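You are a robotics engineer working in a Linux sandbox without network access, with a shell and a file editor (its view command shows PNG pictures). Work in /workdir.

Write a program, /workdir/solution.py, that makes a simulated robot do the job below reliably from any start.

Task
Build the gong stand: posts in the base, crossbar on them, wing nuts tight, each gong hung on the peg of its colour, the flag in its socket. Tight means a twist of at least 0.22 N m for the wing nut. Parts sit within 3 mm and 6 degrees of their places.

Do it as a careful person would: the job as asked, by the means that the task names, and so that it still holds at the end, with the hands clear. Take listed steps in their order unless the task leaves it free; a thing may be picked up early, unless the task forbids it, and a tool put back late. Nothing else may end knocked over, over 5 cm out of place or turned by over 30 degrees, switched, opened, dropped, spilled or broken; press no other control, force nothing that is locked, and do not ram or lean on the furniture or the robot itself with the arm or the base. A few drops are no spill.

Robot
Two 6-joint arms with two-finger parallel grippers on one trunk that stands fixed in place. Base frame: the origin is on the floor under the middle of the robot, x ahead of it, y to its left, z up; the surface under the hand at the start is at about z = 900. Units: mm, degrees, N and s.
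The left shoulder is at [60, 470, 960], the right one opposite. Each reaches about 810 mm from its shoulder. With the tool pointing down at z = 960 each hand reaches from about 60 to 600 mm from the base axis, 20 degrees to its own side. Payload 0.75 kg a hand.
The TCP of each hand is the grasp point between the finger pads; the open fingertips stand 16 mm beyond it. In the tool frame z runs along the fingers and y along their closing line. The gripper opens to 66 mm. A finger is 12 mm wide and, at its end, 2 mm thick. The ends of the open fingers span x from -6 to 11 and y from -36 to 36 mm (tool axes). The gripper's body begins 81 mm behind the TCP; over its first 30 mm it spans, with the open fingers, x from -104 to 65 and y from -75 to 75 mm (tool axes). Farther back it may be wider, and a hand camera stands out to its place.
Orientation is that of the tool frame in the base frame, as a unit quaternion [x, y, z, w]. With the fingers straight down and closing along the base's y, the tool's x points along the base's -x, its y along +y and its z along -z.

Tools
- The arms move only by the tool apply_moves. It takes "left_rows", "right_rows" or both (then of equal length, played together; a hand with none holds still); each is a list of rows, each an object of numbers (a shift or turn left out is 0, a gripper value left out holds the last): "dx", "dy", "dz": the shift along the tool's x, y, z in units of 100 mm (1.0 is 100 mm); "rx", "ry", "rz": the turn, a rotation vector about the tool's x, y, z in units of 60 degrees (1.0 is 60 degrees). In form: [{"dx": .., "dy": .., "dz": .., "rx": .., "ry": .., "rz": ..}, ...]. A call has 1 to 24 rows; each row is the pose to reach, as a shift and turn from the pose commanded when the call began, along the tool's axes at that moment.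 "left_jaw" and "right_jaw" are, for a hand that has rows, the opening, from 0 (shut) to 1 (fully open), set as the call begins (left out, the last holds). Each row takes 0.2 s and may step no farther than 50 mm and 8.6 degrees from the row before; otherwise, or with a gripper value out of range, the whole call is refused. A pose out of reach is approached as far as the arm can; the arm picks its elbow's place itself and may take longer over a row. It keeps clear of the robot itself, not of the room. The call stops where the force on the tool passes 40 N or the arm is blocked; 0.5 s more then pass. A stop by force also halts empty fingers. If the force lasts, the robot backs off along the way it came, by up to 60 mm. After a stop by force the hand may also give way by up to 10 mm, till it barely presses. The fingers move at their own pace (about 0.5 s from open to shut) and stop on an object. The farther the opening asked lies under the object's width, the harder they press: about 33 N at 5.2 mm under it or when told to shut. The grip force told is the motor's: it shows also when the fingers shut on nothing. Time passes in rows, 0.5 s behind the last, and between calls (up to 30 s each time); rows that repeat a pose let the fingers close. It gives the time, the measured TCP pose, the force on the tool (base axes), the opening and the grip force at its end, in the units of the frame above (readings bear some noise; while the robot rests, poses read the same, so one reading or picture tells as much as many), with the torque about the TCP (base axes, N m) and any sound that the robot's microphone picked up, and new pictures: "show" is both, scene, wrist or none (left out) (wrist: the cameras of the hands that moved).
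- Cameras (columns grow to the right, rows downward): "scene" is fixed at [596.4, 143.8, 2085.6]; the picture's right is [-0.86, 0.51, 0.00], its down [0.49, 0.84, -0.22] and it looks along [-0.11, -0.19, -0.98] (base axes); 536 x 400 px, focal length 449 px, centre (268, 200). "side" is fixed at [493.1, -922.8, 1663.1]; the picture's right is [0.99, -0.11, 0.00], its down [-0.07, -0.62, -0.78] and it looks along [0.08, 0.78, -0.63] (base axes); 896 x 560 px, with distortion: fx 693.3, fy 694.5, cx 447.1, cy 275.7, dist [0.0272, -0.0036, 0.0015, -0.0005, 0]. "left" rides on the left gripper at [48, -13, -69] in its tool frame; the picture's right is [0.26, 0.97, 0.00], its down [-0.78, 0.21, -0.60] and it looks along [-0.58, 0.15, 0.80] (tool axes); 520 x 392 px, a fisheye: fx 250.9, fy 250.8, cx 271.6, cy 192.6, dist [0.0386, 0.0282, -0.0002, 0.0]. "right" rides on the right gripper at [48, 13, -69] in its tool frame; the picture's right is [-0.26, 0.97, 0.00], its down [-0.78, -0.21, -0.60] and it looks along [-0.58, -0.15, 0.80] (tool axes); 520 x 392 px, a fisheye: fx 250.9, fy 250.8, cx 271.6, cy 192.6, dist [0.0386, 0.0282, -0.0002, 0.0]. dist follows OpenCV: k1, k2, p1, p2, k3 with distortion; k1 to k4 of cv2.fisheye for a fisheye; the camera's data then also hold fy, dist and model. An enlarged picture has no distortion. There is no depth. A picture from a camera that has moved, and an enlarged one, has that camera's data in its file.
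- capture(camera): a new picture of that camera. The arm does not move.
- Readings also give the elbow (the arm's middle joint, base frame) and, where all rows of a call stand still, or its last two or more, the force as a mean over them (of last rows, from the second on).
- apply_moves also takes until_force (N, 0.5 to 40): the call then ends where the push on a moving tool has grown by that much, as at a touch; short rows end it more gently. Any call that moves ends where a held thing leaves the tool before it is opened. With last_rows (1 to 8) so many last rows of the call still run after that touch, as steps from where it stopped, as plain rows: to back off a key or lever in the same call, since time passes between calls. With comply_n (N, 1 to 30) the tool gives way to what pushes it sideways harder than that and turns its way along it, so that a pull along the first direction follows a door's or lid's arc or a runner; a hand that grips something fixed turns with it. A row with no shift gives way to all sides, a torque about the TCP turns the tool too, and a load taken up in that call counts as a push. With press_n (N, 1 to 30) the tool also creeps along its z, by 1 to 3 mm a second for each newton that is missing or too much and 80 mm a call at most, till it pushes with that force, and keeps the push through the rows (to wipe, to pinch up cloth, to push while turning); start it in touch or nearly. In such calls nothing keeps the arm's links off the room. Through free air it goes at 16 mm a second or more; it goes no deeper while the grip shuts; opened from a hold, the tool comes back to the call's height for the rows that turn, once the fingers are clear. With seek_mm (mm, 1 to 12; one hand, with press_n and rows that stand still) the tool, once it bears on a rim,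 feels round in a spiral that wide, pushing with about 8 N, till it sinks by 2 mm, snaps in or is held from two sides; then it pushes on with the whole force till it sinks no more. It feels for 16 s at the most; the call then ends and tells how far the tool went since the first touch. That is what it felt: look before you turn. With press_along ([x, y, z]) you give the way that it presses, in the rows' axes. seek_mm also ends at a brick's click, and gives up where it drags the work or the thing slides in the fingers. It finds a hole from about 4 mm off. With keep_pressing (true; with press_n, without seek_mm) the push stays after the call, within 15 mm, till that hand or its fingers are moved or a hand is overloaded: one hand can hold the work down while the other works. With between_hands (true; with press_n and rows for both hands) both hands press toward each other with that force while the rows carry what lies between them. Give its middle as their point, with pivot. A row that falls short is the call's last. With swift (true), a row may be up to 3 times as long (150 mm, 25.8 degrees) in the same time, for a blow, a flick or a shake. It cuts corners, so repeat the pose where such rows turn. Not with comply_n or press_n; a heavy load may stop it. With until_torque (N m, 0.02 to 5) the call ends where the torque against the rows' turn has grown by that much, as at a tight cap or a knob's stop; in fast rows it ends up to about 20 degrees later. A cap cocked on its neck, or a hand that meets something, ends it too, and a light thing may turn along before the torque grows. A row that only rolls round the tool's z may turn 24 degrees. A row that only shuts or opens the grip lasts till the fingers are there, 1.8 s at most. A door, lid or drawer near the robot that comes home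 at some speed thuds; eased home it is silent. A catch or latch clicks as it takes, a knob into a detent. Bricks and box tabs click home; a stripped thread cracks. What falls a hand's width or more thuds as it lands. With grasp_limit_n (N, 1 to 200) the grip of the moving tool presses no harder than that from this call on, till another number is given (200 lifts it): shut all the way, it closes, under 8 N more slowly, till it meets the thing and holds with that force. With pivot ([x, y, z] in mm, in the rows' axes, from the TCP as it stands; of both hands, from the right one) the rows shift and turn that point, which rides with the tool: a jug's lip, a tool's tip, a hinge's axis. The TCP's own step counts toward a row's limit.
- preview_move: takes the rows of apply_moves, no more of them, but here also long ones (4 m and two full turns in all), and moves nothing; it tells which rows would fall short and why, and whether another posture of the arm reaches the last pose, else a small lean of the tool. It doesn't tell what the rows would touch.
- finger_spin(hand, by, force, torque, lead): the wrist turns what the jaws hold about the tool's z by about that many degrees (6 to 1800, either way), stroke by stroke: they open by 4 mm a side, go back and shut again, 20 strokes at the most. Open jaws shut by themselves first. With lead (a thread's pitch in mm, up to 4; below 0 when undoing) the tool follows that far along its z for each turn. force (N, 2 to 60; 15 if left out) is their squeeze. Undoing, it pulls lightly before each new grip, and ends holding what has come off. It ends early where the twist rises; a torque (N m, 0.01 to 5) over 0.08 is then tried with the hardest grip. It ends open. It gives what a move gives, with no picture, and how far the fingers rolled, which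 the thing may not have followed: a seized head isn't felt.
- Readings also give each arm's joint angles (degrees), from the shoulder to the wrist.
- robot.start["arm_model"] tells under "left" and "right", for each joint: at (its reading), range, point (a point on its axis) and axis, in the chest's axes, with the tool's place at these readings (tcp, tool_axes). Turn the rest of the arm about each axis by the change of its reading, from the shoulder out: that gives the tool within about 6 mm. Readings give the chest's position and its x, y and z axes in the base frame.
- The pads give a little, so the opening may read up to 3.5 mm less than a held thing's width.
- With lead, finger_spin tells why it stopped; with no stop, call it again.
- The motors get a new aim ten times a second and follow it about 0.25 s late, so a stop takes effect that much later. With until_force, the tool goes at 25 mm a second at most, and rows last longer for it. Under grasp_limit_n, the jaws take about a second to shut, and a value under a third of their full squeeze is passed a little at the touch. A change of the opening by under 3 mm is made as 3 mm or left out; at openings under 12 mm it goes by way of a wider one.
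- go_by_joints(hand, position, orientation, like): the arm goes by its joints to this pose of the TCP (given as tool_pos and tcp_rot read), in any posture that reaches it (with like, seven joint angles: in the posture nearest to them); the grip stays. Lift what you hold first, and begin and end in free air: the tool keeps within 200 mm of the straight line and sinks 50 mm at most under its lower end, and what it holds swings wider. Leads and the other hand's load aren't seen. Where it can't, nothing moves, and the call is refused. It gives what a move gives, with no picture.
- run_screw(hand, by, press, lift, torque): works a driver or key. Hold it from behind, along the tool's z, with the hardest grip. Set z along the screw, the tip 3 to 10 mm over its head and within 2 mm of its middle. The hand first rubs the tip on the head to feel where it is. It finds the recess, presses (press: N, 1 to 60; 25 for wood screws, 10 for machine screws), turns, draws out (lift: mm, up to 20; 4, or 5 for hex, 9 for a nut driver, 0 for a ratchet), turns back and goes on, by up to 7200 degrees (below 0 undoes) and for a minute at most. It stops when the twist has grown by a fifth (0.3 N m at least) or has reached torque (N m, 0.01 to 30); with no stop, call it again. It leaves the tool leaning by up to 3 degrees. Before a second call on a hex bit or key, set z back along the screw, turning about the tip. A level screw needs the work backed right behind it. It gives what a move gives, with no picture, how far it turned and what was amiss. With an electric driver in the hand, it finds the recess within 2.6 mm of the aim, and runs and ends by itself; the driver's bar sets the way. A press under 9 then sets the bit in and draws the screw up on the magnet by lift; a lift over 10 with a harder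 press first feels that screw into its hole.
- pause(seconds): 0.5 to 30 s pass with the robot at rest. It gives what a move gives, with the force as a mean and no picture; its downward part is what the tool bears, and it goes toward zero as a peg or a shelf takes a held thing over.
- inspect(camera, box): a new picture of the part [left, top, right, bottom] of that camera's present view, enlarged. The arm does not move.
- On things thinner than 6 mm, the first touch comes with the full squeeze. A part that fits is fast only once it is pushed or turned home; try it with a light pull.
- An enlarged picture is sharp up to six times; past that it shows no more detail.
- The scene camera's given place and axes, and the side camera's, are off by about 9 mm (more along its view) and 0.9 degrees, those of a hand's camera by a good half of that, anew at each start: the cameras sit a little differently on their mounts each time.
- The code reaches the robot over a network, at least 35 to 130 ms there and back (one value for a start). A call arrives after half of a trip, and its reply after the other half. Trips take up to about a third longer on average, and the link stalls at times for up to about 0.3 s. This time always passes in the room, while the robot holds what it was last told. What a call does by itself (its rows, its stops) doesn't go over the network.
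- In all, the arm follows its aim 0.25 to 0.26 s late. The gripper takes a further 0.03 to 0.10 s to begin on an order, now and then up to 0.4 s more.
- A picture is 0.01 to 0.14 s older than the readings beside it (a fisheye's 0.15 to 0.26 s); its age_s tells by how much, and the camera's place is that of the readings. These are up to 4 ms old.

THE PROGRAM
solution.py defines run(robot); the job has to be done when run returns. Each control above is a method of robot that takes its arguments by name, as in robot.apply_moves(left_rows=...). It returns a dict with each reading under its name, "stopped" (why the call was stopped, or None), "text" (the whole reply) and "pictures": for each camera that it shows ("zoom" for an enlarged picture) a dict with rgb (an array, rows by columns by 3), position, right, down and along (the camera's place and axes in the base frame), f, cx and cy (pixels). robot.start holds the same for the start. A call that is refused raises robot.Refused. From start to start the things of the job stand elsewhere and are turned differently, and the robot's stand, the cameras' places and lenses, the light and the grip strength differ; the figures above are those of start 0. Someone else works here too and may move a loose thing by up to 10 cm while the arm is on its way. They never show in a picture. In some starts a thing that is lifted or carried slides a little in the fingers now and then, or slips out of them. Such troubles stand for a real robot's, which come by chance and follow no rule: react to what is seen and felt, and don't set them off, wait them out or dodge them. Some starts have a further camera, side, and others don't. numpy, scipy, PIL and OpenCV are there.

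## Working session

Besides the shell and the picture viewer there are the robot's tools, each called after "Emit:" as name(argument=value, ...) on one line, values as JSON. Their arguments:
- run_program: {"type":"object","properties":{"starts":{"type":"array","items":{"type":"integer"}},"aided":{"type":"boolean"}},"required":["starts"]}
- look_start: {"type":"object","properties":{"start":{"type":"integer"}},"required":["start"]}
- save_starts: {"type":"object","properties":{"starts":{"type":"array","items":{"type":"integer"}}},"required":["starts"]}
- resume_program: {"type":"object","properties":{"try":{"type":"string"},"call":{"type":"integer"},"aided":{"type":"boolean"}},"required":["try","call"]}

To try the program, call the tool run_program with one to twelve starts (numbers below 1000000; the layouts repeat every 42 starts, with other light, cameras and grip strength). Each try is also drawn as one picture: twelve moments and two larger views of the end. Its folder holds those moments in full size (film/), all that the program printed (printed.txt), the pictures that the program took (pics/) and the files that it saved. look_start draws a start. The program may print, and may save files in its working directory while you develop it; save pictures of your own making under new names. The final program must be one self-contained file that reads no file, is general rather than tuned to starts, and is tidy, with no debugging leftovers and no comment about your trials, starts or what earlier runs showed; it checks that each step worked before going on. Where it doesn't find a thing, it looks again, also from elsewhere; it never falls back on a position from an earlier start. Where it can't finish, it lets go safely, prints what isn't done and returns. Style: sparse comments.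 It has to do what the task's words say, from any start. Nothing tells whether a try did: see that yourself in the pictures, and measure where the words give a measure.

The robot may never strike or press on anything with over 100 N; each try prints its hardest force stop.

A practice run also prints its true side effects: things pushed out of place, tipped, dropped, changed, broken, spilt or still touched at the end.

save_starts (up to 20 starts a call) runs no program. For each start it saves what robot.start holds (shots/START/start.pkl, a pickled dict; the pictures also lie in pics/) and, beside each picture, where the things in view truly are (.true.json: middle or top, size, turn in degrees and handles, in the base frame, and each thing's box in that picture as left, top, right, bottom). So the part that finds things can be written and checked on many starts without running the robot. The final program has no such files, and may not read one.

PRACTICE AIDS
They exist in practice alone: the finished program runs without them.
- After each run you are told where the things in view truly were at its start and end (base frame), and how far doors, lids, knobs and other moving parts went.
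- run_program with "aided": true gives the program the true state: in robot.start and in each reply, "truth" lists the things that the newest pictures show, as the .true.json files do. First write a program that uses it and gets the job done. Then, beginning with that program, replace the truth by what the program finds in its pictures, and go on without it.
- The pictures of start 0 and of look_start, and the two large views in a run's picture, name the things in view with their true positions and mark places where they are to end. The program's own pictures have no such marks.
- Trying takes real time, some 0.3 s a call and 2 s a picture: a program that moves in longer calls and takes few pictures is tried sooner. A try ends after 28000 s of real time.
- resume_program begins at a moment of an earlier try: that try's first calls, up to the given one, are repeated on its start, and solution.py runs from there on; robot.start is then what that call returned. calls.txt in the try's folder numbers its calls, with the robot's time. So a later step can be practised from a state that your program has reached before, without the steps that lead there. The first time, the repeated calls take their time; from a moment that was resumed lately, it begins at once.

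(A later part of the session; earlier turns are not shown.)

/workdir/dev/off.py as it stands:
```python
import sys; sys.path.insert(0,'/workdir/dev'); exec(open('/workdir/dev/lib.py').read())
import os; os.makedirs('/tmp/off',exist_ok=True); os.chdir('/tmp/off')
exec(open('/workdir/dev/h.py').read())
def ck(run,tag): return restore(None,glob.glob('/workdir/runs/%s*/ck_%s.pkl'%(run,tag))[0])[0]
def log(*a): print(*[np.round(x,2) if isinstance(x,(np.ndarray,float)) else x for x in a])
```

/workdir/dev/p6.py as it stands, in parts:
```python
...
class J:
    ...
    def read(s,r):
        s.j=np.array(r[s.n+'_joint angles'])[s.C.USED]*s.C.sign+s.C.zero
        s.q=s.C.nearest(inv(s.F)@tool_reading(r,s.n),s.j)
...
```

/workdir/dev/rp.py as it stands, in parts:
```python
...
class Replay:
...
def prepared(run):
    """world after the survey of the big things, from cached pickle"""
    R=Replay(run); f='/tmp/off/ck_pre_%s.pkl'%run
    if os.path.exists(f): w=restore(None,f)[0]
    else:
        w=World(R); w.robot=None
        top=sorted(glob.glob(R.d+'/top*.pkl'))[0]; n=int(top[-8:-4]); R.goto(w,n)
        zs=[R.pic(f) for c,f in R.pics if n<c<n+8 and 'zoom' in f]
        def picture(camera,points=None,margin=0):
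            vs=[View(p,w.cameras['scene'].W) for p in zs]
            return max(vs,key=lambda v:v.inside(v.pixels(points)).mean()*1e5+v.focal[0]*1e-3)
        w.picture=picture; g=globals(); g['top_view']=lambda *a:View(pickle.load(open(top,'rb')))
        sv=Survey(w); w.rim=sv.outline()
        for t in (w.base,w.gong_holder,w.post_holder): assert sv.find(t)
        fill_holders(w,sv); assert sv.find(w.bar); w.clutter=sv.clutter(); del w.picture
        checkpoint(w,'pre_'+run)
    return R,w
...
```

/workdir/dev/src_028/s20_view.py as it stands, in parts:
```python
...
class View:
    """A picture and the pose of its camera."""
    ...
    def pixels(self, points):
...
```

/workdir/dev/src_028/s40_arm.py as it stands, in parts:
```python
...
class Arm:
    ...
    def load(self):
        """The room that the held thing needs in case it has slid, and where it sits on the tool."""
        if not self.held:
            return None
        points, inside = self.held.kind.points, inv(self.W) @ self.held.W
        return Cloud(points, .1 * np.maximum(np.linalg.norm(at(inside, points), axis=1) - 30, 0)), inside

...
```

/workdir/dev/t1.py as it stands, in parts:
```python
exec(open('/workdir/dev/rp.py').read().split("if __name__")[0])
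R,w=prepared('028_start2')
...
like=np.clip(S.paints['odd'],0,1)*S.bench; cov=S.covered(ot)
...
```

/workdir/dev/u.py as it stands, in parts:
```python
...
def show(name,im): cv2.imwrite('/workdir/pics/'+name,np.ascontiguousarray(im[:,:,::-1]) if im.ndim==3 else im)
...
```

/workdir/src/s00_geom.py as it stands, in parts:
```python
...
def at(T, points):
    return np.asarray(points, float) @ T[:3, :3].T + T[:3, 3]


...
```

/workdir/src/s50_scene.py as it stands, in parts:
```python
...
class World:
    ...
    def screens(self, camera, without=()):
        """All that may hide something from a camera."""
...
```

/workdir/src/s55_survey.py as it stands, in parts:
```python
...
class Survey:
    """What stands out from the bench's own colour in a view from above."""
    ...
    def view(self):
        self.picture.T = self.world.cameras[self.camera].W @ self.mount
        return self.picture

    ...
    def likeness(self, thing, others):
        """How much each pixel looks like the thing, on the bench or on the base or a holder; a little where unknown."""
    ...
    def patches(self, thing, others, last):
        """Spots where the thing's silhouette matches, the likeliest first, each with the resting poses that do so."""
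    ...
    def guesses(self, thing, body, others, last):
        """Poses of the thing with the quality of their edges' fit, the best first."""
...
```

Emit:
run_program(starts=[15,16,17,18,8,9,12,19])

```text
start 15: the program ran to its end; ended at 1889 s after 926 calls; force stops 0; side effects: none; picture: runs/029_start15/film.png
truly, at the start (base frame, mm): gong stand base middle [454.0, -10.0, 917.0], turned -92.0 degrees; square post middle [435.0, -242.0, 974.0], turned -95.0 degrees; square post middle [431.0, -292.0, 974.0], turned -95.0 degrees; white gong middle [387.0, 340.0, 942.0], turned -110.0 degrees; yellow gong middle [440.0, 260.0, 940.0], turned -110.0 degrees; orange gong middle [478.0, 369.0, 938.0], turned -110.0 degrees; red gong middle [407.0, 395.0, 936.0], turned -110.0 degrees; green gong middle [459.0, 315.0, 935.0], turned -110.0 degrees; blue gong middle [368.0, 286.0, 933.0], turned -110.0 degrees; crossbar middle [352.0, 10.0, 914.0], turned -90.0 degrees; wind flag middle [425.0, -358.0, 942.0], turned -95.0 degrees; wing nut middle [302.0, -38.0, 908.0], turned 90.0 degrees; wing nut middle [328.0, -187.0, 908.0], turned -75.0 degrees; slotted gong holder middle [423.0, 328.0, 908.0], turned -110.0 degrees; post holder middle [431.0, -292.0, 912.0], turned -95.0 degrees; wax tin lid middle [575.0, -120.0, 919.0], turned -90.0 degrees
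truly, at the end (base frame, mm): gong stand base middle [475.0, -26.0, 917.0], turned -101.0 degrees; square post middle [500.0, 107.0, 977.0], turned -13.0 degrees; square post middle [450.0, -158.0, 977.0], turned -104.0 degrees; white gong middle [470.0, 79.0, 1003.0], turned 80.0 degrees; yellow gong middle [442.0, 261.0, 941.0], turned -109.0 degrees; orange gong middle [476.0, 371.0, 938.0], turned -109.0 degrees; red gong middle [485.0, 258.0, 912.0], turned -109.0 degrees; green gong middle [458.0, 316.0, 935.0], turned -109.0 degrees; blue gong middle [431.0, -122.0, 1012.0], turned 80.0 degrees; crossbar middle [462.0, -23.0, 1034.0], turned -101.0 degrees; wind flag middle [425.0, -358.0, 942.0], turned -95.0 degrees; wing nut middle [500.0, 107.0, 1045.0], turned 45.0 degrees; wing nut middle [449.0, -158.0, 1045.0], turned 129.0 degrees; slotted gong holder middle [422.0, 329.0, 908.0], turned -109.0 degrees; hex key middle [575.0, 580.0, 902.0], turned -70.0 degrees; post holder middle [431.0, -292.0, 912.0], turned -95.0 degrees
truly, parts that move: kitchen scale tare button slides from 0 (shut) to 2 (open) mm: -0 at the start, -0 to -0 on the way, -0 at the end; top store unit drawer slides from 0 (shut) to 475 (open) mm: 0 at the start, 0 to 0 on the way, 0 at the end
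g, the flag in its socket.
troubles ['Slipped the crossbar slipped from the right hand send<_send2', 'Slipped the white gong slipped from the left hand send<_send', 'Slipped the red gong slipped from the left hand send<_send2<', "NoWay the way is out of the left arm's reach path_through<li", 'NoWay the left arm was held up: [-24.  12. -19.  20.  15.  -', 'NoWay the left arm was held up: [-9.  4.  0.  3. 13.  7.] tr', 'NoWay the left arm was held up: [-9.  4.  0.  2. 14.  7.] tr', 'NoWay the left arm was held up: [-9.  4.  1.  3. 13.  7.] tr', 'NoWay the left arm was held up: [-11.   7.   0.  10.  10.   ', 'NoWay the left arm was held up: [-11.   7.   1.  10.  10.   ', 'NoWay the left arm was held up: [-11.   6.   1.  10.  10.   ', 'NoWay the left arm was held up: [  -8.    3.   -6. -163.   6', 'NoWay the left arm was held up: [  -8.    3.   -5. -163.   6', 'NoWay the left arm was held up: [  -8.    3.   -5. -163.   6', 'NoWay the left arm was held up: [-24.  11. -19.  19.  15.  -', 'NoWay the left arm was held up: [-23.  12. -19.  19.  15.  -', 'NoWay the left arm was held up: [-24.  11. -19.  20.  15.  -', 'NoWay the left arm was held up: [-9.  4.  0.  2. 13.  7.] tr', 'NoWay the left arm was held up: [-9.  4.  0.  3. 13.  7.] tr', 'NoWay the left arm was held up: [-9.  5.  0.  2. 14.  7.] tr', 'NoWay the left arm was held up: [-11.   6.   1.  10.  10.   ', 'NoWay the left arm was held up: [-11.   6.   1.  10.  10.   ', 'NoWay the left arm was held up: [-11.   6.   0.  10.  10.   ', 'NoWay the left arm was held up: [  -8.    3.   -6. -163.   6', 'NoWay the left arm was held up: [  -8.    3.   -5. -163.   6', 'NoWay the left arm was held up: [  -8.    3.   -6. -162.   6', 'NoWay the left arm was held up: [-24.  12. -19.  19.  15.  -', 'NoWay the left arm was held up: [-23.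  11. -19.  19.  15.  -', 'NoWay the left arm was held up: [-24.  11. -19.  19.  15.  -', 'NoWay the left arm was held up: [-9.  4.  0.  2. 13.  7.] tr', 'NoWay the left arm was held up: [-9.  4.  0.  3. 14.  7.] tr', 'NoWay the left arm was held up: [-9.  4.  0.  3. 14.  7.] tr', 'NoWay the left arm was held up: [-11.   6.   1.  10.  10.   ', 'NoWay the left arm was held up: [-11.   6.   1.  10.  10.   ', 'NoWay the left arm was held up: [-11.   6.   0.  10.  10.   ', 'NoWay the left arm was held up: [  -8.    3.   -5. -163.   6', 'NoWay the left arm was held up: [  -8.    3.   -5. -163.   6', 'NoWay the left arm was held up: [  -8.    3.   -6. -163.   6'] sim 1888.9
calls 926 real 1785

start 16: the program ran to its end; ended at 1872 s after 1088 calls; force stops 1, the hardest at 50 N; side effects: none; picture: runs/029_start16/film.png
truly, at the start (base frame, mm): gong stand base middle [527.0, 22.0, 917.0], turned -92.0 degrees; square post middle [539.0, -247.0, 974.0], turned -83.0 degrees; square post middle [545.0, -297.0, 974.0], turned -83.0 degrees; white gong middle [431.0, 332.0, 942.0], turned -91.0 degrees; yellow gong middle [506.0, 273.0, 940.0], turned -91.0 degrees; orange gong middle [508.0, 389.0, 938.0], turned -91.0 degrees; red gong middle [432.0, 390.0, 936.0], turned -91.0 degrees; green gong middle [507.0, 331.0, 935.0], turned -91.0 degrees; blue gong middle [430.0, 274.0, 933.0], turned -91.0 degrees; crossbar middle [417.0, 33.0, 914.0], turned -94.0 degrees; wind flag middle [552.0, -363.0, 942.0], turned -83.0 degrees; wing nut middle [357.0, -161.0, 908.0], turned 84.0 degrees; wing nut middle [459.0, -197.0, 908.0], turned -56.0 degrees; wax tin lid middle [625.0, -120.0, 919.0], turned -90.0 degrees; post holder middle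 [545.0, -297.0, 912.0], turned -83.0 degrees; felt wax dauber middle [615.0, -195.0, 927.0], turned -90.0 degrees
truly, at the end (base frame, mm): gong stand base middle [501.0, 21.0, 917.0], turned -96.0 degrees; square post middle [514.0, 156.0, 977.0], turned 82.0 degrees; square post middle [487.0, -113.0, 977.0], turned -98.0 degrees; white gong middle [486.0, 125.0, 1003.0], turned -95.0 degrees; yellow gong middle [480.0, 79.0, 1005.0], turned -95.0 degrees; orange gong middle [477.0, 36.0, 1007.0], turned -95.0 degrees; red gong middle [474.0, -4.0, 1009.0], turned -95.0 degrees; green gong middle [469.0, -42.0, 1011.0], turned -95.0 degrees; blue gong middle [466.0, -79.0, 1012.0], turned -96.0 degrees; crossbar middle [488.0, 23.0, 1034.0], turned -95.0 degrees; wind flag middle [587.0, -400.0, 939.0], turned -81.0 degrees; wing nut middle [514.0, 156.0, 1045.0], turned 99.0 degrees; wing nut middle [487.0, -113.0, 1045.0], turned 142.0 degrees; post holder middle [579.0, -331.0, 912.0], turned -86.0 degrees
truly, parts that move: top store unit drawer slides from 0 (shut) to 475 (open) mm: 0 at the start, 0 to 0 on the way, 0 at the end
drops 16 {'nut': 2, 'gong': 1}
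Gave up: the flag is not where it was thought to be.
The left hand can't withdraw yet: the left arm was held up: [ -36.   59.  -91.  -93. -134.  -59.].
The left hand can't withdraw yet: the left arm was held up: [ -14.   44.  -72.  -89. -150.  -83.].
Not done: the flag in its socket.
troubles ['Slipped the white gong slipped from the left hand send<_send', 'NoWay the right arm was held up: [ 33.  13.  20.  15. -75. -', 'NoWay the right arm was held up: [  44.   10.   29.  101. -1', 'Lost the flag is not where it was thought to be reach_for<pi', 'NoWay the left arm was held up: [-48.  23.   1. -42. -95. -7', 'Lost the flag is not where it was thought to be reach_for<pi', 'NoWay the left arm was held up: [ -49.   23.   -3. -138. -10', 'Lost the flag is not where it was thought to be reach_for<pi', 'NoWay the left arm was held up: [ -45.   51.  -64.  -97. -10', 'Lost the flag is not where it was thought to be reach_for<pi', 'NoWay the left arm was held up: [  -8.   59.  -91. -114. -18', 'Lost the flag is not where it was thought to be reach_for<pi'] sim 1871.8
calls 1088 real 1968

start 17: the program ran to its end; ended at 271 s after 98 calls; force stops 0; side effects: none; picture: runs/029_start17/film.png
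truly, at the start (base frame, mm): gong stand base middle [530.0, -99.0, 917.0], turned -89.0 degrees; square post middle [524.0, -315.0, 974.0], turned -79.0 degrees; square post middle [533.0, -364.0, 974.0], turned -79.0 degrees; white gong middle [435.0, 207.0, 942.0], turned -105.0 degrees; yellow gong middle [494.0, 131.0, 940.0], turned -105.0 degrees; orange gong middle [523.0, 244.0, 938.0], turned -105.0 degrees; red gong middle [450.0, 263.0, 936.0], turned -105.0 degrees; green gong middle [509.0, 188.0, 935.0], turned -105.0 degrees; blue gong middle [420.0, 151.0, 933.0], turned -105.0 degrees; crossbar middle [424.0, -134.0, 914.0], turned -88.0 degrees; wind flag middle [546.0, -429.0, 942.0], turned -79.0 degrees; wing nut middle [348.0, -148.0, 908.0], turned 111.0 degrees; wing nut middle [406.0, -408.0, 908.0], turned -29.0 degrees; empty rifle magazine middle [625.0, 585.0, 927.0], turned -78.0 degrees; post holder middle [533.0, -364.0, 912.0], turned -79.0 degrees; wax tin lid middle [625.0, -220.0, 919.0], turned -90.0 degrees
truly, at the end (base frame, mm): gong stand base middle [530.0, -99.0, 917.0], turned -89.0 degrees; square post middle [524.0, -315.0, 974.0], turned -79.0 degrees; square post middle [533.0, -364.0, 974.0], turned -79.0 degrees; white gong middle [435.0, 207.0, 942.0], turned -105.0 degrees; yellow gong middle [494.0, 131.0, 940.0], turned -105.0 degrees; orange gong middle [523.0, 244.0, 938.0], turned -105.0 degrees; red gong middle [450.0, 263.0, 936.0], turned -105.0 degrees; green gong middle [509.0, 188.0, 935.0], turned -105.0 degrees; blue gong middle [420.0, 151.0, 933.0], turned -105.0 degrees; crossbar middle [424.0, -134.0, 914.0], turned -88.0 degrees; wind flag middle [546.0, -429.0, 942.0], turned -79.0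 degrees; wing nut middle [348.0, -148.0, 908.0], turned 111.0 degrees; wing nut middle [406.0, -408.0, 908.0], turned -29.0 degrees; post holder middle [533.0, -364.0, 912.0], turned -79.0 degrees; empty rifle magazine middle [625.0, 585.0, 927.0], turned -78.0 degrees; hex key middle [625.0, 480.0, 902.0], turned -70.0 degrees
truly, parts that move: kitchen scale tare button slides from 0 (shut) to 2 (open) mm: -0 at the start, -0 to -0 on the way, -0 at the end
drops 17 {'post': 1, 'gong': 2}
Gave up: the wing nut is nowhere to be seen.
Not done: a post in the base, a post in the base, the crossbar on the posts, a wing nut on its stud, a wing nut on its stud, a wing nut tight, a wing nut tight, the blue gong on its peg, the white gong on its peg, the red gong on its peg, the yellow gong on its peg, the green gong on its peg, the orange gong on its peg, the flag in its socket.
troubles [] sim 271.0
calls 98 real 333

start 18: the program ran to its end; ended at 254 s after 104 calls; force stops 0; side effects: none; picture: runs/029_start18/film.png
truly, at the start (base frame, mm): gong stand base middle [476.0, -17.0, 917.0], turned 89.0 degrees; square post middle [416.0, -225.0, 974.0], turned -75.0 degrees; square post middle [428.0, -274.0, 974.0], turned -75.0 degrees; white gong middle [354.0, 288.0, 942.0], turned -86.0 degrees; yellow gong middle [434.0, 236.0, 940.0], turned -86.0 degrees; orange gong middle [425.0, 351.0, 938.0], turned -86.0 degrees; red gong middle [350.0, 346.0, 936.0], turned -86.0 degrees; green gong middle [430.0, 294.0, 935.0], turned -86.0 degrees; blue gong middle [358.0, 230.0, 933.0], turned -86.0 degrees; crossbar middle [355.0, 2.0, 914.0], turned -76.0 degrees; wind flag middle [445.0, -338.0, 942.0], turned -75.0 degrees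; wing nut middle [293.0, -349.0, 908.0], turned -88.0 degrees; wing nut middle [317.0, -195.0, 908.0], turned 78.0 degrees; slotted gong holder middle [392.0, 291.0, 908.0], turned -86.0 degrees; post holder middle [428.0, -274.0, 912.0], turned -75.0 degrees; wax tin lid middle [575.0, -120.0, 919.0], turned -90.0 degrees
truly, at the end (base frame, mm): gong stand base middle [476.0, -17.0, 917.0], turned 89.0 degrees; square post middle [416.0, -225.0, 974.0], turned -75.0 degrees; square post middle [428.0, -274.0, 974.0], turned -75.0 degrees; white gong middle [354.0, 288.0, 942.0], turned -86.0 degrees; yellow gong middle [434.0, 236.0, 940.0], turned -86.0 degrees; orange gong middle [425.0, 351.0, 938.0], turned -86.0 degrees; red gong middle [350.0, 346.0, 936.0], turned -86.0 degrees; green gong middle [430.0, 294.0, 935.0], turned -86.0 degrees; blue gong middle [358.0, 230.0, 933.0], turned -86.0 degrees; crossbar middle [355.0, 2.0, 914.0], turned -76.0 degrees; wind flag middle [445.0, -338.0, 942.0], turned -75.0 degrees; wing nut middle [293.0, -349.0, 908.0], turned -88.0 degrees; wing nut middle [317.0, -195.0, 908.0], turned 78.0 degrees; hex key middle [575.0, 580.0, 902.0], turned -70.0 degrees; slotted gong holder middle [392.0, 291.0, 908.0], turned -86.0 degrees; empty rifle magazine middle [575.0, 685.0, 927.0], turned -78.0 degrees
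drops 18 {'crossbar': 1, 'flag': 1, 'gong': 1}
Gave up: the wing nut is nowhere to be seen.
Not done: a post in the base, a post in the base, the crossbar on the posts, a wing nut on its stud, a wing nut on its stud, a wing nut tight, a wing nut tight, the red gong on its peg, the white gong on its peg, the blue gong on its peg, the orange gong on its peg, the green gong on its peg, the yellow gong on its peg, the flag in its socket.
troubles [] sim 254.5
calls 104 real 317

start 8: the program ran to its end; ended at 541 s after 267 calls; force stops 0; side effects: none; picture: runs/029_start8/film.png
truly, at the start (base frame, mm): gong stand base middle [424.0, -53.0, 917.0], turned -88.0 degrees; square post middle [412.0, -309.0, 974.0], turned -88.0 degrees; square post middle [413.0, -359.0, 974.0], turned -88.0 degrees; white gong middle [338.0, 289.0, 942.0], turned -110.0 degrees; yellow gong middle [390.0, 209.0, 940.0], turned -110.0 degrees; orange gong middle [429.0, 318.0, 938.0], turned -110.0 degrees; red gong middle [357.0, 344.0, 936.0], turned -110.0 degrees; green gong middle [409.0, 263.0, 935.0], turned -110.0 degrees; blue gong middle [318.0, 234.0, 933.0], turned -110.0 degrees; crossbar middle [299.0, -90.0, 914.0], turned 77.0 degrees; wind flag middle [416.0, -426.0, 942.0], turned -88.0 degrees; wing nut middle [277.0, -283.0, 908.0], turned -66.0 degrees; wing nut middle [481.0, -297.0, 908.0], turned -46.0 degrees; slotted gong holder middle [374.0, 276.0, 908.0], turned -110.0 degrees; wax tin lid middle [525.0, -170.0, 919.0], turned -90.0 degrees; paste wax tin middle [525.0, -170.0, 910.0], turned -90.0 degrees
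truly, at the end (base frame, mm): gong stand base middle [424.0, -53.0, 917.0], turned -88.0 degrees; square post middle [418.0, 82.0, 977.0], turned 2.0 degrees; square post middle [430.0, -188.0, 977.0], turned -88.0 degrees; white gong middle [338.0, 289.0, 942.0], turned -110.0 degrees; yellow gong middle [390.0, 209.0, 940.0], turned -110.0 degrees; orange gong middle [429.0, 318.0, 938.0], turned -110.0 degrees; red gong middle [357.0, 344.0, 936.0], turned -110.0 degrees; green gong middle [409.0, 263.0, 935.0], turned -110.0 degrees; blue gong middle [318.0, 234.0, 933.0], turned -110.0 degrees; crossbar middle [412.0, -53.0, 1034.0], turned -88.0 degrees; wind flag middle [416.0, -426.0, 942.0], turned -88.0 degrees; wing nut middle [418.0, 82.0, 1051.0], turned 108.0 degrees; wing nut middle [481.0, -297.0, 908.0], turned -46.0 degrees; post holder middle [414.0, -359.0, 912.0], turned -88.0 degrees; empty rifle magazine middle [525.0, 635.0, 927.0], turned -78.0 degrees; hex key middle [525.0, 530.0, 902.0], turned -70.0 degrees
truly, parts that move: kitchen scale tare button slides from 0 (shut) to 2 (open) mm: -0 at the start, -0 to -0 on the way, -0 at the end
Gave up: no grip brings the wing nut to its place.
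Not done: a wing nut on its stud, a wing nut tight, a wing nut tight, the blue gong on its peg, the white gong on its peg, the red gong on its peg, the yellow gong on its peg, the green gong on its peg, the orange gong on its peg, the flag in its socket.
troubles ['Trouble no grip brings the wing nut to its place plan<bring<', 'Trouble no grip brings the wing nut to its place plan<bring<', 'Trouble no grip brings the wing nut to its place plan<bring<', 'Trouble no grip brings the wing nut to its place plan<bring<', 'Trouble no grip brings the wing nut to its place plan<bring<', 'Trouble no grip brings the wing nut to its place plan<bring<', 'Trouble no grip brings the wing nut to its place plan<bring<', 'Trouble no grip brings the wing nut to its place plan<bring<', 'Trouble no grip brings the wing nut to its place plan<bring<'] sim 540.5
calls 267 real 655

start 9: the program ran to its end; ended at 653 s after 269 calls; force stops 0; side effects: none; picture: runs/029_start9/film.png
truly, at the start (base frame, mm): gong stand base middle [510.0, -7.0, 917.0], turned -90.0 degrees; square post middle [519.0, -201.0, 974.0], turned -90.0 degrees; square post middle [519.0, -251.0, 974.0], turned -90.0 degrees; white gong middle [401.0, 327.0, 942.0], turned -106.0 degrees; yellow gong middle [458.0, 251.0, 940.0], turned -106.0 degrees; orange gong middle [490.0, 362.0, 938.0], turned -106.0 degrees; red gong middle [417.0, 383.0, 936.0], turned -106.0 degrees; green gong middle [474.0, 306.0, 935.0], turned -106.0 degrees; blue gong middle [385.0, 272.0, 933.0], turned -106.0 degrees; crossbar middle [402.0, 37.0, 914.0], turned -97.0 degrees; wind flag middle [518.0, -317.0, 942.0], turned -90.0 degrees; wing nut middle [584.0, -315.0, 908.0], turned -88.0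 degrees; wing nut middle [445.0, -264.0, 908.0], turned 84.0 degrees; slotted gong holder middle [437.0, 317.0, 908.0], turned -106.0 degrees; post holder middle [519.0, -251.0, 912.0], turned -90.0 degrees; wax tin lid middle [625.0, -120.0, 919.0], turned -90.0 degrees
truly, at the end (base frame, mm): gong stand base middle [510.0, -7.0, 917.0], turned -90.0 degrees; square post middle [631.0, -65.0, 908.0], turned 177.0 degrees; square post middle [511.0, -141.0, 977.0], turned 179.0 degrees; white gong middle [401.0, 327.0, 942.0], turned -106.0 degrees; yellow gong middle [458.0, 251.0, 940.0], turned -106.0 degrees; orange gong middle [490.0, 362.0, 938.0], turned -106.0 degrees; red gong middle [417.0, 383.0, 936.0], turned -106.0 degrees; green gong middle [474.0, 306.0, 935.0], turned -106.0 degrees; blue gong middle [385.0, 272.0, 933.0], turned -106.0 degrees; crossbar middle [402.0, 37.0, 914.0], turned -97.0 degrees; wind flag middle [518.0, -318.0, 942.0], turned -90.0 degrees; wing nut middle [584.0, -315.0, 908.0], turned -88.0 degrees; wing nut middle [445.0, -264.0, 908.0], turned 84.0 degrees; slotted gong holder middle [437.0, 317.0, 908.0], turned -106.0 degrees; hex key middle [625.0, 580.0, 902.0], turned -70.0 degrees; empty rifle magazine middle [625.0, 685.0, 927.0], turned -78.0 degrees
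truly, parts that move: top store unit drawer slides from 0 (shut) to 475 (open) mm: 0 at the start, 0 to 0 on the way, 0 at the end
Gave up: no grip brings the post to its place.
Not done: a post in the base, the crossbar on the posts, a wing nut on its stud, a wing nut on its stud, a wing nut tight, a wing nut tight, the blue gong on its peg, the white gong on its peg, the red gong on its peg, the yellow gong on its peg, the green gong on its peg, the orange gong on its peg, the flag in its socket.
troubles ['Slipped the post slipped from the right hand send<_send2<_se', 'Trouble the post is nowhere to be seen locate<refind<attempt', 'Trouble the post is nowhere to be seen locate<refind<attempt', 'Trouble no grip brings the post to its place plan<bring<fetc', 'Trouble no grip brings the post to its place plan<bring<fetc', 'Trouble no grip brings the post to its place plan<bring<fetc', 'Trouble no grip brings the post to its place plan<bring<fetc', 'Trouble no grip brings the post to its place plan<bring<fetc', 'Trouble no grip brings the post to its place plan<bring<fetc'] sim 652.8
calls 269 real 720

start 12: the program ran to its end; ended at 278 s after 101 calls; force stops 0; side effects: none; picture: runs/029_start12/film.png
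truly, at the start (base frame, mm): gong stand base middle [443.0, 14.0, 917.0], turned -89.0 degrees; square post middle [379.0, -250.0, 974.0], turned -96.0 degrees; square post middle [374.0, -300.0, 974.0], turned -96.0 degrees; white gong middle [374.0, 294.0, 942.0], turned -98.0 degrees; yellow gong middle [440.0, 226.0, 940.0], turned -98.0 degrees; orange gong middle [457.0, 341.0, 938.0], turned -98.0 degrees; red gong middle [382.0, 352.0, 936.0], turned -98.0 degrees; green gong middle [449.0, 283.0, 935.0], turned -98.0 degrees; blue gong middle [365.0, 237.0, 933.0], turned -98.0 degrees; crossbar middle [337.0, 19.0, 914.0], turned -85.0 degrees; wind flag middle [367.0, -366.0, 942.0], turned -96.0 degrees; wing nut middle [288.0, -226.0, 908.0], turned -85.0 degrees; wing nut middle [513.0, -188.0, 908.0], turned 15.0 degrees; slotted gong holder middle [411.0, 289.0, 908.0], turned -98.0 degrees; post holder middle [374.0, -300.0, 912.0], turned -96.0 degrees; wax tin lid middle [575.0, -120.0, 919.0], turned -90.0 degrees
truly, at the end (base frame, mm): gong stand base middle [443.0, 14.0, 917.0], turned -89.0 degrees; square post middle [379.0, -250.0, 974.0], turned -96.0 degrees; square post middle [374.0, -300.0, 974.0], turned -96.0 degrees; white gong middle [374.0, 294.0, 942.0], turned -98.0 degrees; yellow gong middle [440.0, 226.0, 940.0], turned -98.0 degrees; orange gong middle [457.0, 341.0, 938.0], turned -98.0 degrees; red gong middle [382.0, 352.0, 936.0], turned -98.0 degrees; green gong middle [449.0, 283.0, 935.0], turned -98.0 degrees; blue gong middle [365.0, 237.0, 933.0], turned -98.0 degrees; crossbar middle [337.0, 19.0, 914.0], turned -85.0 degrees; wind flag middle [367.0, -366.0, 942.0], turned -96.0 degrees; wing nut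 middle [288.0, -226.0, 908.0], turned -85.0 degrees; wing nut middle [513.0, -188.0, 908.0], turned 15.0 degrees; post holder middle [374.0, -300.0, 912.0], turned -96.0 degrees; hex key middle [575.0, 580.0, 902.0], turned -70.0 degrees; slotted gong holder middle [411.0, 289.0, 908.0], turned -98.0 degrees
Gave up: the wing nut is nowhere to be seen.
Not done: a post in the base, a post in the base, the crossbar on the posts, a wing nut on its stud, a wing nut on its stud, a wing nut tight, a wing nut tight, the blue gong on its peg, the white gong on its peg, the red gong on its peg, the yellow gong on its peg, the green gong on its peg, the orange gong on its peg, the flag in its socket.
troubles [] sim 277.7
calls 101 real 339

start 19: the program ran to its end; ended at 2017 s after 1138 calls; force stops 0; side effects: none; picture: runs/029_start19/film.png
truly, at the start (base frame, mm): gong stand base middle [521.0, -100.0, 917.0], turned -86.0 degrees; square post middle [543.0, -328.0, 974.0], turned -111.0 degrees; square post middle [525.0, -375.0, 974.0], turned -111.0 degrees; white gong middle [439.0, 236.0, 942.0], turned -108.0 degrees; yellow gong middle [494.0, 158.0, 940.0], turned -108.0 degrees; orange gong middle [529.0, 268.0, 938.0], turned -108.0 degrees; red gong middle [457.0, 292.0, 936.0], turned -108.0 degrees; green gong middle [512.0, 213.0, 935.0], turned -108.0 degrees; blue gong middle [421.0, 181.0, 933.0], turned -108.0 degrees; crossbar middle [395.0, -83.0, 914.0], turned 97.0 degrees; wind flag middle [501.0, -437.0, 942.0], turned -111.0 degrees; wing nut middle [408.0, -422.0, 908.0], turned 128.0 degrees; wing nut middle [409.0, -339.0, 908.0], turned -27.0 degrees; empty rifle magazine middle [625.0, 585.0, 927.0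], turned -78.0 degrees; hex key middle [625.0, 480.0, 902.0], turned -70.0 degrees; post holder middle [525.0, -375.0, 912.0], turned -111.0 degrees
truly, at the end (base frame, mm): gong stand base middle [468.0, -84.0, 917.0], turned -69.0 degrees; square post middle [421.0, 42.0, 977.0], turned -72.0 degrees; square post middle [516.0, -210.0, 977.0], turned 18.0 degrees; white gong middle [408.0, 3.0, 1003.0], turned -69.0 degrees; yellow gong middle [424.0, -41.0, 1005.0], turned 110.0 degrees; orange gong middle [440.0, -81.0, 1007.0], turned -69.0 degrees; red gong middle [453.0, -119.0, 1009.0], turned -70.0 degrees; green gong middle [468.0, -154.0, 1011.0], turned -69.0 degrees; blue gong middle [481.0, -189.0, 1012.0], turned 110.0 degrees; crossbar middle [455.0, -88.0, 1034.0], turned -69.0 degrees; wind flag middle [472.0, -98.0, 1071.0], turned -70.0 degrees; wing nut middle [516.0, -210.0, 1045.0], turned 150.0 degrees; wing nut middle [420.0, 42.0, 1045.0], turned 107.0 degrees; post holder middle [524.0, -376.0, 912.0], turned -111.0 degrees; empty rifle magazine middle [625.0, 585.0, 927.0], turned -78.0 degrees; hex key middle [625.0, 480.0, 902.0], turned -70.0 degrees
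truly, parts that move: top store unit drawer slides from 0 (shut) to 475 (open) mm: 0 at the start, 0 to 0 on the way, 0 at the end
The gong stand is built.
troubles ['Lost the wing nut is not where it was thought to be see<tigh', 'Slipped the green gong slipped from the right hand send<_sen', 'Slipped the green gong slipped from the right hand send<_sen', 'Slipped the green gong slipped from the right hand send<_sen'] sim 2016.5
calls 1138 real 2111
```

```bash
cd /workdir/runs; for s in 17 18 12; do echo == $s; awk '/calibrate/{n++} n>=2' 029_start$s/log.txt | cut -c1-150 | head -32; grep calibrate 029_start$s/log.txt; done
```

```text
== 17
[62 159/172] calibrate 55.7s right  True
[66 178/198]   fit scene wing_nut q 0.71 sup 54 [ 0.1 -0.4  0.1  0.4  3.  -2.2] sd [2.7 2.6 1.6 5.6 9.1 2.7]
[66 178/198] find scene wing nut True [ 410. -407.  909.] [-0.  1.  0.] 17s
[66 178/212] find scene wing nut False [ 0.  0. 11.] [0. 0. 1.] 13s
[79 178/228] find scene wing nut False [ 0.  0. 11.] [0. 0. 1.] 4s
[81 198/242] find right wing nut False [ 0.  0. 11.] [0. 0. 1.] 9s
[83 208/251] find right wing nut False [ 0.  0. 11.] [0. 0. 1.] 2s
[85 216/266] find left wing nut False [ 0.  0. 11.] [0. 0. 1.] 9s
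[87 224/282] find left wing nut False [ 0.  0. 11.] [0. 0. 1.] 10s
[89 232/290] find right wing nut False [ 0.  0. 11.] [0. 0. 1.] 3s
[91 238/303] find right wing nut False [ 0.  0. 11.] [0. 0. 1.] 8s
[93 246/314] find left wing nut False [ 0.  0. 11.] [0. 0. 1.] 5s
[95 254/325] find left wing nut False [ 0.  0. 11.] [0. 0. 1.] 6s
[98 271/333] ('base', [535.0, -97.0]) ('crossbar', [428.0, -133.0]) ('flag', [550.0, -426.0]) ('gong holder', [476.0, 200.0]) ('post holder', [538.0, 
[42 86/110] calibrate 49.2s left  True
[62 159/172] calibrate 55.7s right  True
== 18
[61 153/166] calibrate 50.5s right  True
[65 171/191]   fit scene wing_nut q 0.36 sup 15 [ 0.  -0.6  0.8  0.7 -0.3  0.5] sd [ 2.7  2.7  7.4 12.3 12.3  2.6]
[66 171/192]   fit scene wing_nut q 0.36 sup 15 [-0.  -0.7  0.9  0.5 -0.3  0.6] sd [ 2.7  2.7  7.4 12.3 12.3  2.6]
[66 171/192] find scene wing nut False [ 0.  0. 11.] [0. 0. 1.] 18s
[80 171/221]   fit scene wing_nut q 0.37 sup 16 [-0.1 -0.6  0.1  1.7  0.2 -1.1] sd [ 2.7  2.7  7.4 12.3 12.3  2.6]
[81 171/222]   fit scene wing_nut q 0.34 sup 14 [-0.  -0.4  0.7  0.6 -0.4 -1.2] sd [ 2.7  2.7  7.4 12.3 12.3  2.6]
[81 171/222] find scene wing nut False [ 0.  0. 11.] [0. 0. 1.] 19s
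[83 188/228] find right wing nut False [ 0.  0. 11.] [0. 0. 1.] 3s
[85 194/237] find right wing nut False [ 0.  0. 11.] [0. 0. 1.] 4s
[87 202/248] find left wing nut False [ 0.  0. 11.] [0. 0. 1.] 5s
[89 210/264] find left wing nut False [ 0.  0. 11.] [0. 0. 1.] 10s
[91 218/273] find right wing nut False [ 0.  0. 11.] [0. 0. 1.] 3s
[93 223/281] find right wing nut False [ 0.  0. 11.] [0. 0. 1.] 4s
[96 229/296]   fit left wing_nut q 0.31 sup 18 [-1.1 -0.4 -0.8  1.8 -0.5 -0.2] sd [ 2.7  2.7  7.4 12.3 12.3  2.6]
[97 229/297]   fit left wing_nut q 0.30 sup 18 [-1.1 -0.4 -0.9  1.7 -0.4 -0.2] sd [ 2.7  2.7  7.4 12.3 12.3  2.6]
[98 229/298]   fit left wing_nut q 0.40 sup 14 [-0.7  1.1 -7.3  6.9  2.1  2.3] sd [ 2.8  2.8  7.4 12.3 12.3  2.6]
[98 229/298] find left wing nut False [ 0.  0. 11.] [0. 0. 1.] 13s
[101 237/310]   fit left wing_nut q 0.28 sup 19 [-1.  -2.1  5.  13.9 -0.5  1. ] sd [ 3.   2.9  7.5 12.3 12.3  2.6]
[101 237/310] find left wing nut False [ 0.  0. 11.] [0. 0. 1.] 10s
[104 254/317] ('base', [482.0, -16.0]) ('crossbar', [359.0, 3.0]) ('flag', [451.0, -336.0]) ('gong holder', [395.0, 292.0]) ('post holder', [434.0, -2
[41 86/109] calibrate 48.3s left  True
[61 153/166] calibrate 50.5s right  True
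== 12
[61 161/166] calibrate 49.0s right  True
[65 180/191]   fit scene wing_nut q 0.69 sup 58 [-0.   0.1 -0.1  1.5 -1.1  0.5] sd [2.7 2.6 1.6 4.4 9.7 2.6]
[65 180/191] find scene wing nut True [ 512. -189.  908.] [ 0.  1. -0.] 16s
[65 180/197] find scene wing nut False [ 0.  0. 11.] [0. 0. 1.] 6s
[78 180/224] find scene wing nut False [ 0.  0. 11.] [0. 0. 1.] 12s
[80 201/239] find right wing nut False [ 0.  0. 11.] [0. 0. 1.] 10s
[82 211/248] find right wing nut False [ 0.  0. 11.] [0. 0. 1.] 2s
[84 219/264] find left wing nut False [ 0.  0. 11.] [0. 0. 1.] 11s
[86 228/277] find left wing nut False [ 0.  0. 11.] [0. 0. 1.] 7s
[88 236/284] find right wing nut False [ 0.  0. 11.] [0. 0. 1.] 2s
[91 242/303]   fit right wing_nut q 0.21 sup 10 [-1.5  0.3 -1.5 -1.1  1.5 -0.1] sd [ 2.7  2.7  7.4 12.3 12.3  2.6]
[92 242/304]   fit right wing_nut q 0.31 sup 17 [-2.  -1.1  2.7  6.5 -0.7 -0. ] sd [ 2.7  2.7  7.4 12.3 12.3  2.6]
[93 242/305]   fit right wing_nut q 0.30 sup 17 [-2.1 -1.2  2.9  5.3 -1.2 -0.4] sd [ 2.7  2.7  7.4 12.3 12.3  2.6]
[94 242/306]   fit right wing_nut q 0.23 sup 11 [-1.6  0.2 -1.6 -1.1  1.2 -0.2] sd [ 2.7  2.7  7.4 12.3 12.3  2.6]
[94 242/306] find right wing nut False [ 0.  0. 11.] [0. 0. 1.] 17s
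[96 252/319] find left wing nut False [ 0.  0. 11.] [0. 0. 1.] 10s
[98 260/330] find left wing nut False [ 0.  0. 11.] [0. 0. 1.] 6s
[101 278/339] ('base', [442.0, 13.0]) ('crossbar', [335.0, 18.0]) ('flag', [366.0, -367.0]) ('gong holder', [409.0, 289.0]) ('post holder', [372.0, -3
[41 89/111] calibrate 54.8s left  True
[61 161/166] calibrate 49.0s right  True
```

```bash
cd /workdir/dev; cat t1.py; cat > t2.py <<'EOF'
exec(open('/workdir/dev/rp.py').read())
World.note=lambda *a:None
ims=[]
for run in ('029_start17','029_start18','029_start12'):
    R,w=prepared(run); top=sorted(glob.glob(R.d+'/top*.pkl'))[0]
    top_view=lambda *a:View(pickle.load(open(top,'rb'))); w.robot=None
    sv=Survey(w); others=w.screens('scene'); like=sv.likeness(w.nuts[0],others)
    P,step=sv.patches(w.nuts[0],others,None)
    im=sv.picture.rgb.copy()
    for rows in P: print(run,round(float(rows[0][0]),2),rows[0][1][:3,3].round()); cv2.circle(im,tuple(sv.view.pixels(rows[0][1][:3,3]).astype(int).tolist()),22,(255,0,0),1)
    for q,W in sv.guesses(w.nuts[0],[(w.nuts[0].kind.shape,np.eye(4))],others,None)[:5]: print('   ',round(q,2),at(W,w.nuts[0].kind.centre).round(),W[2,:3].round(1))
    ims.append(np.vstack([im[620:1130,50:480],np.repeat(like[620:1130,50:480,None]*255,3,2).astype(np.uint8)]))
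show('m.png',np.hstack(ims))
EOF
export OMP_NUM_THREADS=1 OPENBLAS_NUM_THREADS=1; python3 t2.py 2>&1 | grep -v -e CHECK -e '^find'
```

```text
exec(open('/workdir/dev/rp.py').read().split("if __name__")[0])
R,w=prepared('028_start2')
top_view=lambda *a:View(pickle.load(open(R.d+'/top0020.pkl','rb')))
S=Survey(w); ot=w.screens('scene')
for W in S.guesses(w.nuts[0],ot)[:12]: print(at(W,w.nuts[0].kind.centre).round(),round(S.fit(w.nuts[0],W,ot)[0],2))
like=np.clip(S.paints['odd'],0,1)*S.bench; cov=S.covered(ot)
im=np.dstack([like*255,S.bench*80,cov*200]).astype(np.uint8)
show('m.png',np.hstack([S.view.rgb,im])[::1][300:1150])
029_start17 0.85 [492. 202. 922.]
029_start17 0.83 [ 396. -367.  908.]
029_start17 0.82 [478. 146. 922.]
029_start17 0.8 [ 323. -128.  908.]
029_start17 0.75 [408. -91. 908.]
029_start17 0.75 [506. 256. 900.]
029_start17 0.75 [508. 256. 900.]
029_start17 0.73 [408. -49. 908.]
    0.59 [ 333. -125.  908.] [0.1 1.  0. ]
    0.49 [ 389. -378.  909.] [-0.  1.  0.]
    0.28 [ 403. -106.  909.] [0. 1. 0.]
    0.27 [477. 150. 927.] [-0.  0.  1.]
    0.26 [477. 150. 926.] [-0.  0. -1.]
029_start18 0.72 [445. 255. 922.]
029_start18 0.72 [359. 166. 908.]
029_start18 0.7 [ 530. -133.  900.]
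029_start18 0.69 [441. 311. 900.]
029_start18 0.68 [449. 114. 922.]
029_start18 0.68 [369. 251. 922.]
029_start18 0.67 [530. 134. 900.]
029_start18 0.66 [449.  86. 922.]
    0.22 [367. 241. 928.] [ 0. -0.  1.]
    0.16 [367. 241. 928.] [-0.  0.  1.]
    0.15 [447. 253. 927.] [-0.  0. -1.]
    0.13 [447. 253. 927.] [-0. -0.  1.]
    0.13 [447. 253. 927.] [-0.  0.  1.]
029_start12 0.66 [481. 130. 900.]
029_start12 0.65 [ 363. -229.  908.]
029_start12 0.65 [ 378. -138.  908.]
029_start12 0.64 [352. 138. 900.]
029_start12 0.64 [ 444. -126.  922.]
029_start12 0.63 [487. 335. 922.]
029_start12 0.63 [380. 188. 922.]
029_start12 0.63 [485. -90. 900.]
    0.3 [ 363. -128.  916.] [ 0.  1. -0.]
    0.11 [342. 150. 911.] [-0.  0. -1.]
    0.11 [342. 150. 911.] [ 0. -0. -1.]
    0.1 [478. 345. 917.] [-0.  1.  0.]
    0.09 [ 377. -231.  932.] [-0.   1.   0.1]
```

View /workdir/pics/m.png

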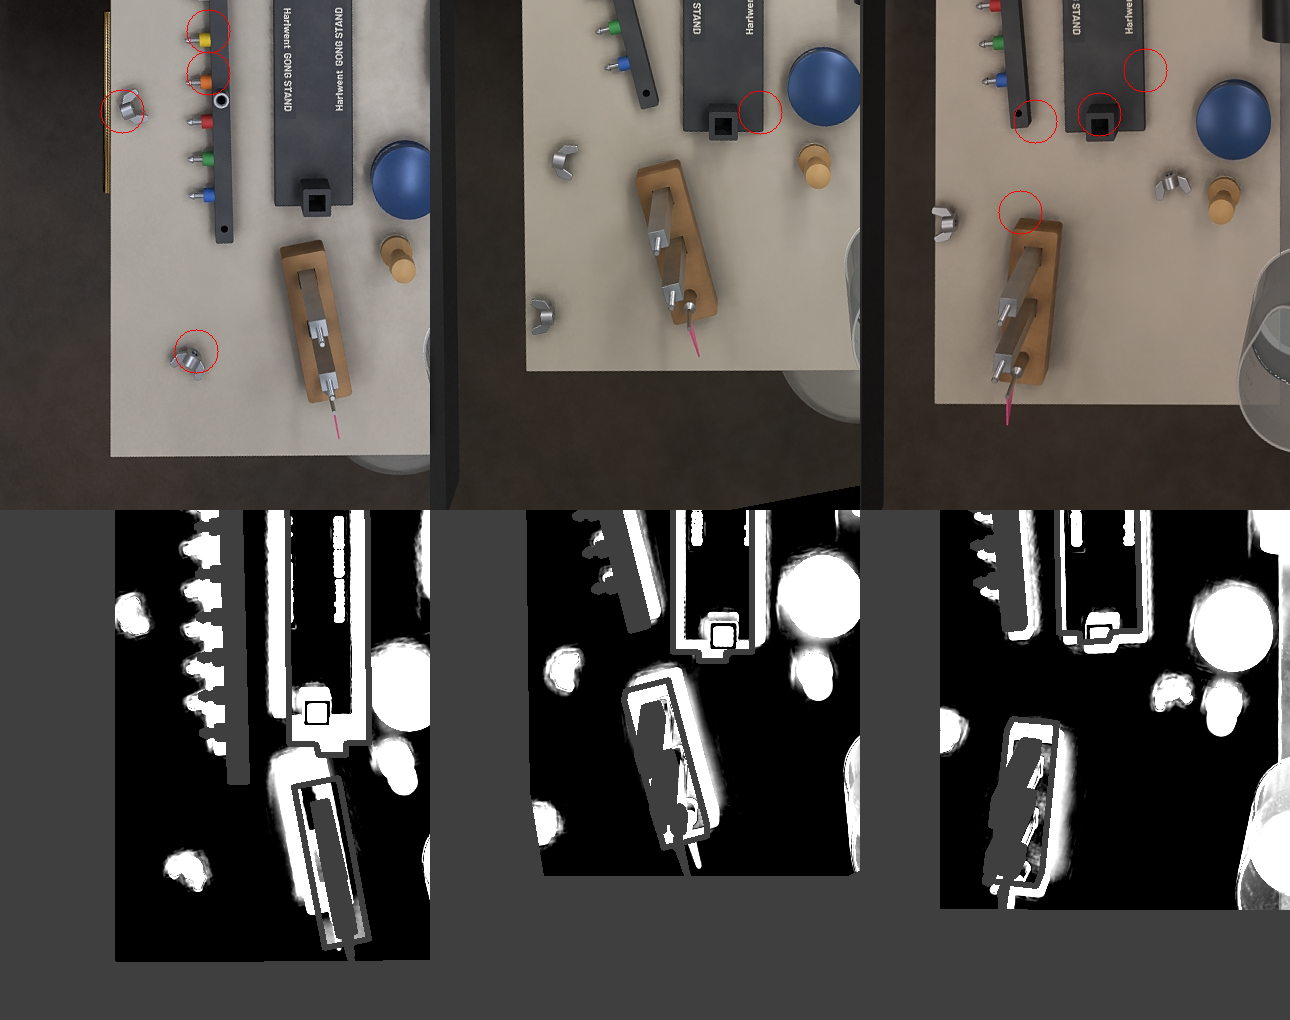

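```bash
cd /workdir/dev; sed -i "s/    sv=Survey(w); others/    sv=Survey(w); sv.mount=inv(w.whole['scene'].told)@sv.picture.told; others/" t2.py
export OMP_NUM_THREADS=1 OPENBLAS_NUM_THREADS=1; python3 t2.py 2>&1 | grep -v -e CHECK -e '^find'
```

```text
029_start17 0.71 [ 535. -228.  908.]
029_start17 0.69 [523.  20. 908.]
029_start17 0.67 [551. -67. 922.]
029_start17 0.65 [ 503. -136.  900.]
029_start17 0.64 [ 553. -136.  900.]
029_start17 0.62 [501. -66. 900.]
029_start17 0.6 [ 553. -101.  900.]
029_start17 0.83 [ 410. -399.  908.]
    0.51 [ 402. -409.  909.] [0. 1. 0.]
    0.47 [ 402. -409.  909.] [-0.  1.  0.]
    0.26 [ 558. -130.  912.] [ 0.  -0.1  1. ]
    0.24 [ 558. -130.  912.] [-0.   0.1  1. ]
    0.24 [ 398. -399.  911.] [-0.  0.  1.]
029_start18 0.68 [456. -46. 922.]
029_start18 0.66 [508.  23. 900.]
029_start18 0.66 [478. 121. 900.]
029_start18 0.66 [480. 121. 900.]
029_start18 0.65 [508. -44. 922.]
029_start18 0.65 [508. -46. 922.]
029_start18 0.65 [456.  23. 922.]
029_start18 0.61 [320. 331. 900.]
    0.3 [450.  26. 911.] [-0.  0.  1.]
    0.29 [450.  21. 911.] [ 0. -0. -1.]
    0.29 [450.  25. 911.] [ 0. -0.  1.]
    0.26 [452. -39. 912.] [ 0. -0.  1.]
    0.26 [452. -39. 912.] [-0.  0.  1.]
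029_start12 0.73 [ 428. -120.  908.]
029_start12 0.69 [461.  46. 900.]
029_start12 0.68 [411. -24. 922.]
029_start12 0.67 [409.  42. 922.]
029_start12 0.64 [463. -24. 922.]
029_start12 0.64 [463. -26. 900.]
029_start12 0.64 [431. 140. 900.]
029_start12 0.61 [461.  10. 900.]
    0.26 [470. -16. 908.] [-0. -0.  1.]
    0.25 [470. -16. 909.] [0. 0. 1.]
    0.23 [470. -16. 909.] [-0. -0.  1.]
    0.21 [470. -16. 908.] [0. 0. 1.]
    0.21 [471. -20. 912.] [ 0.  -0.1 -1. ]
```

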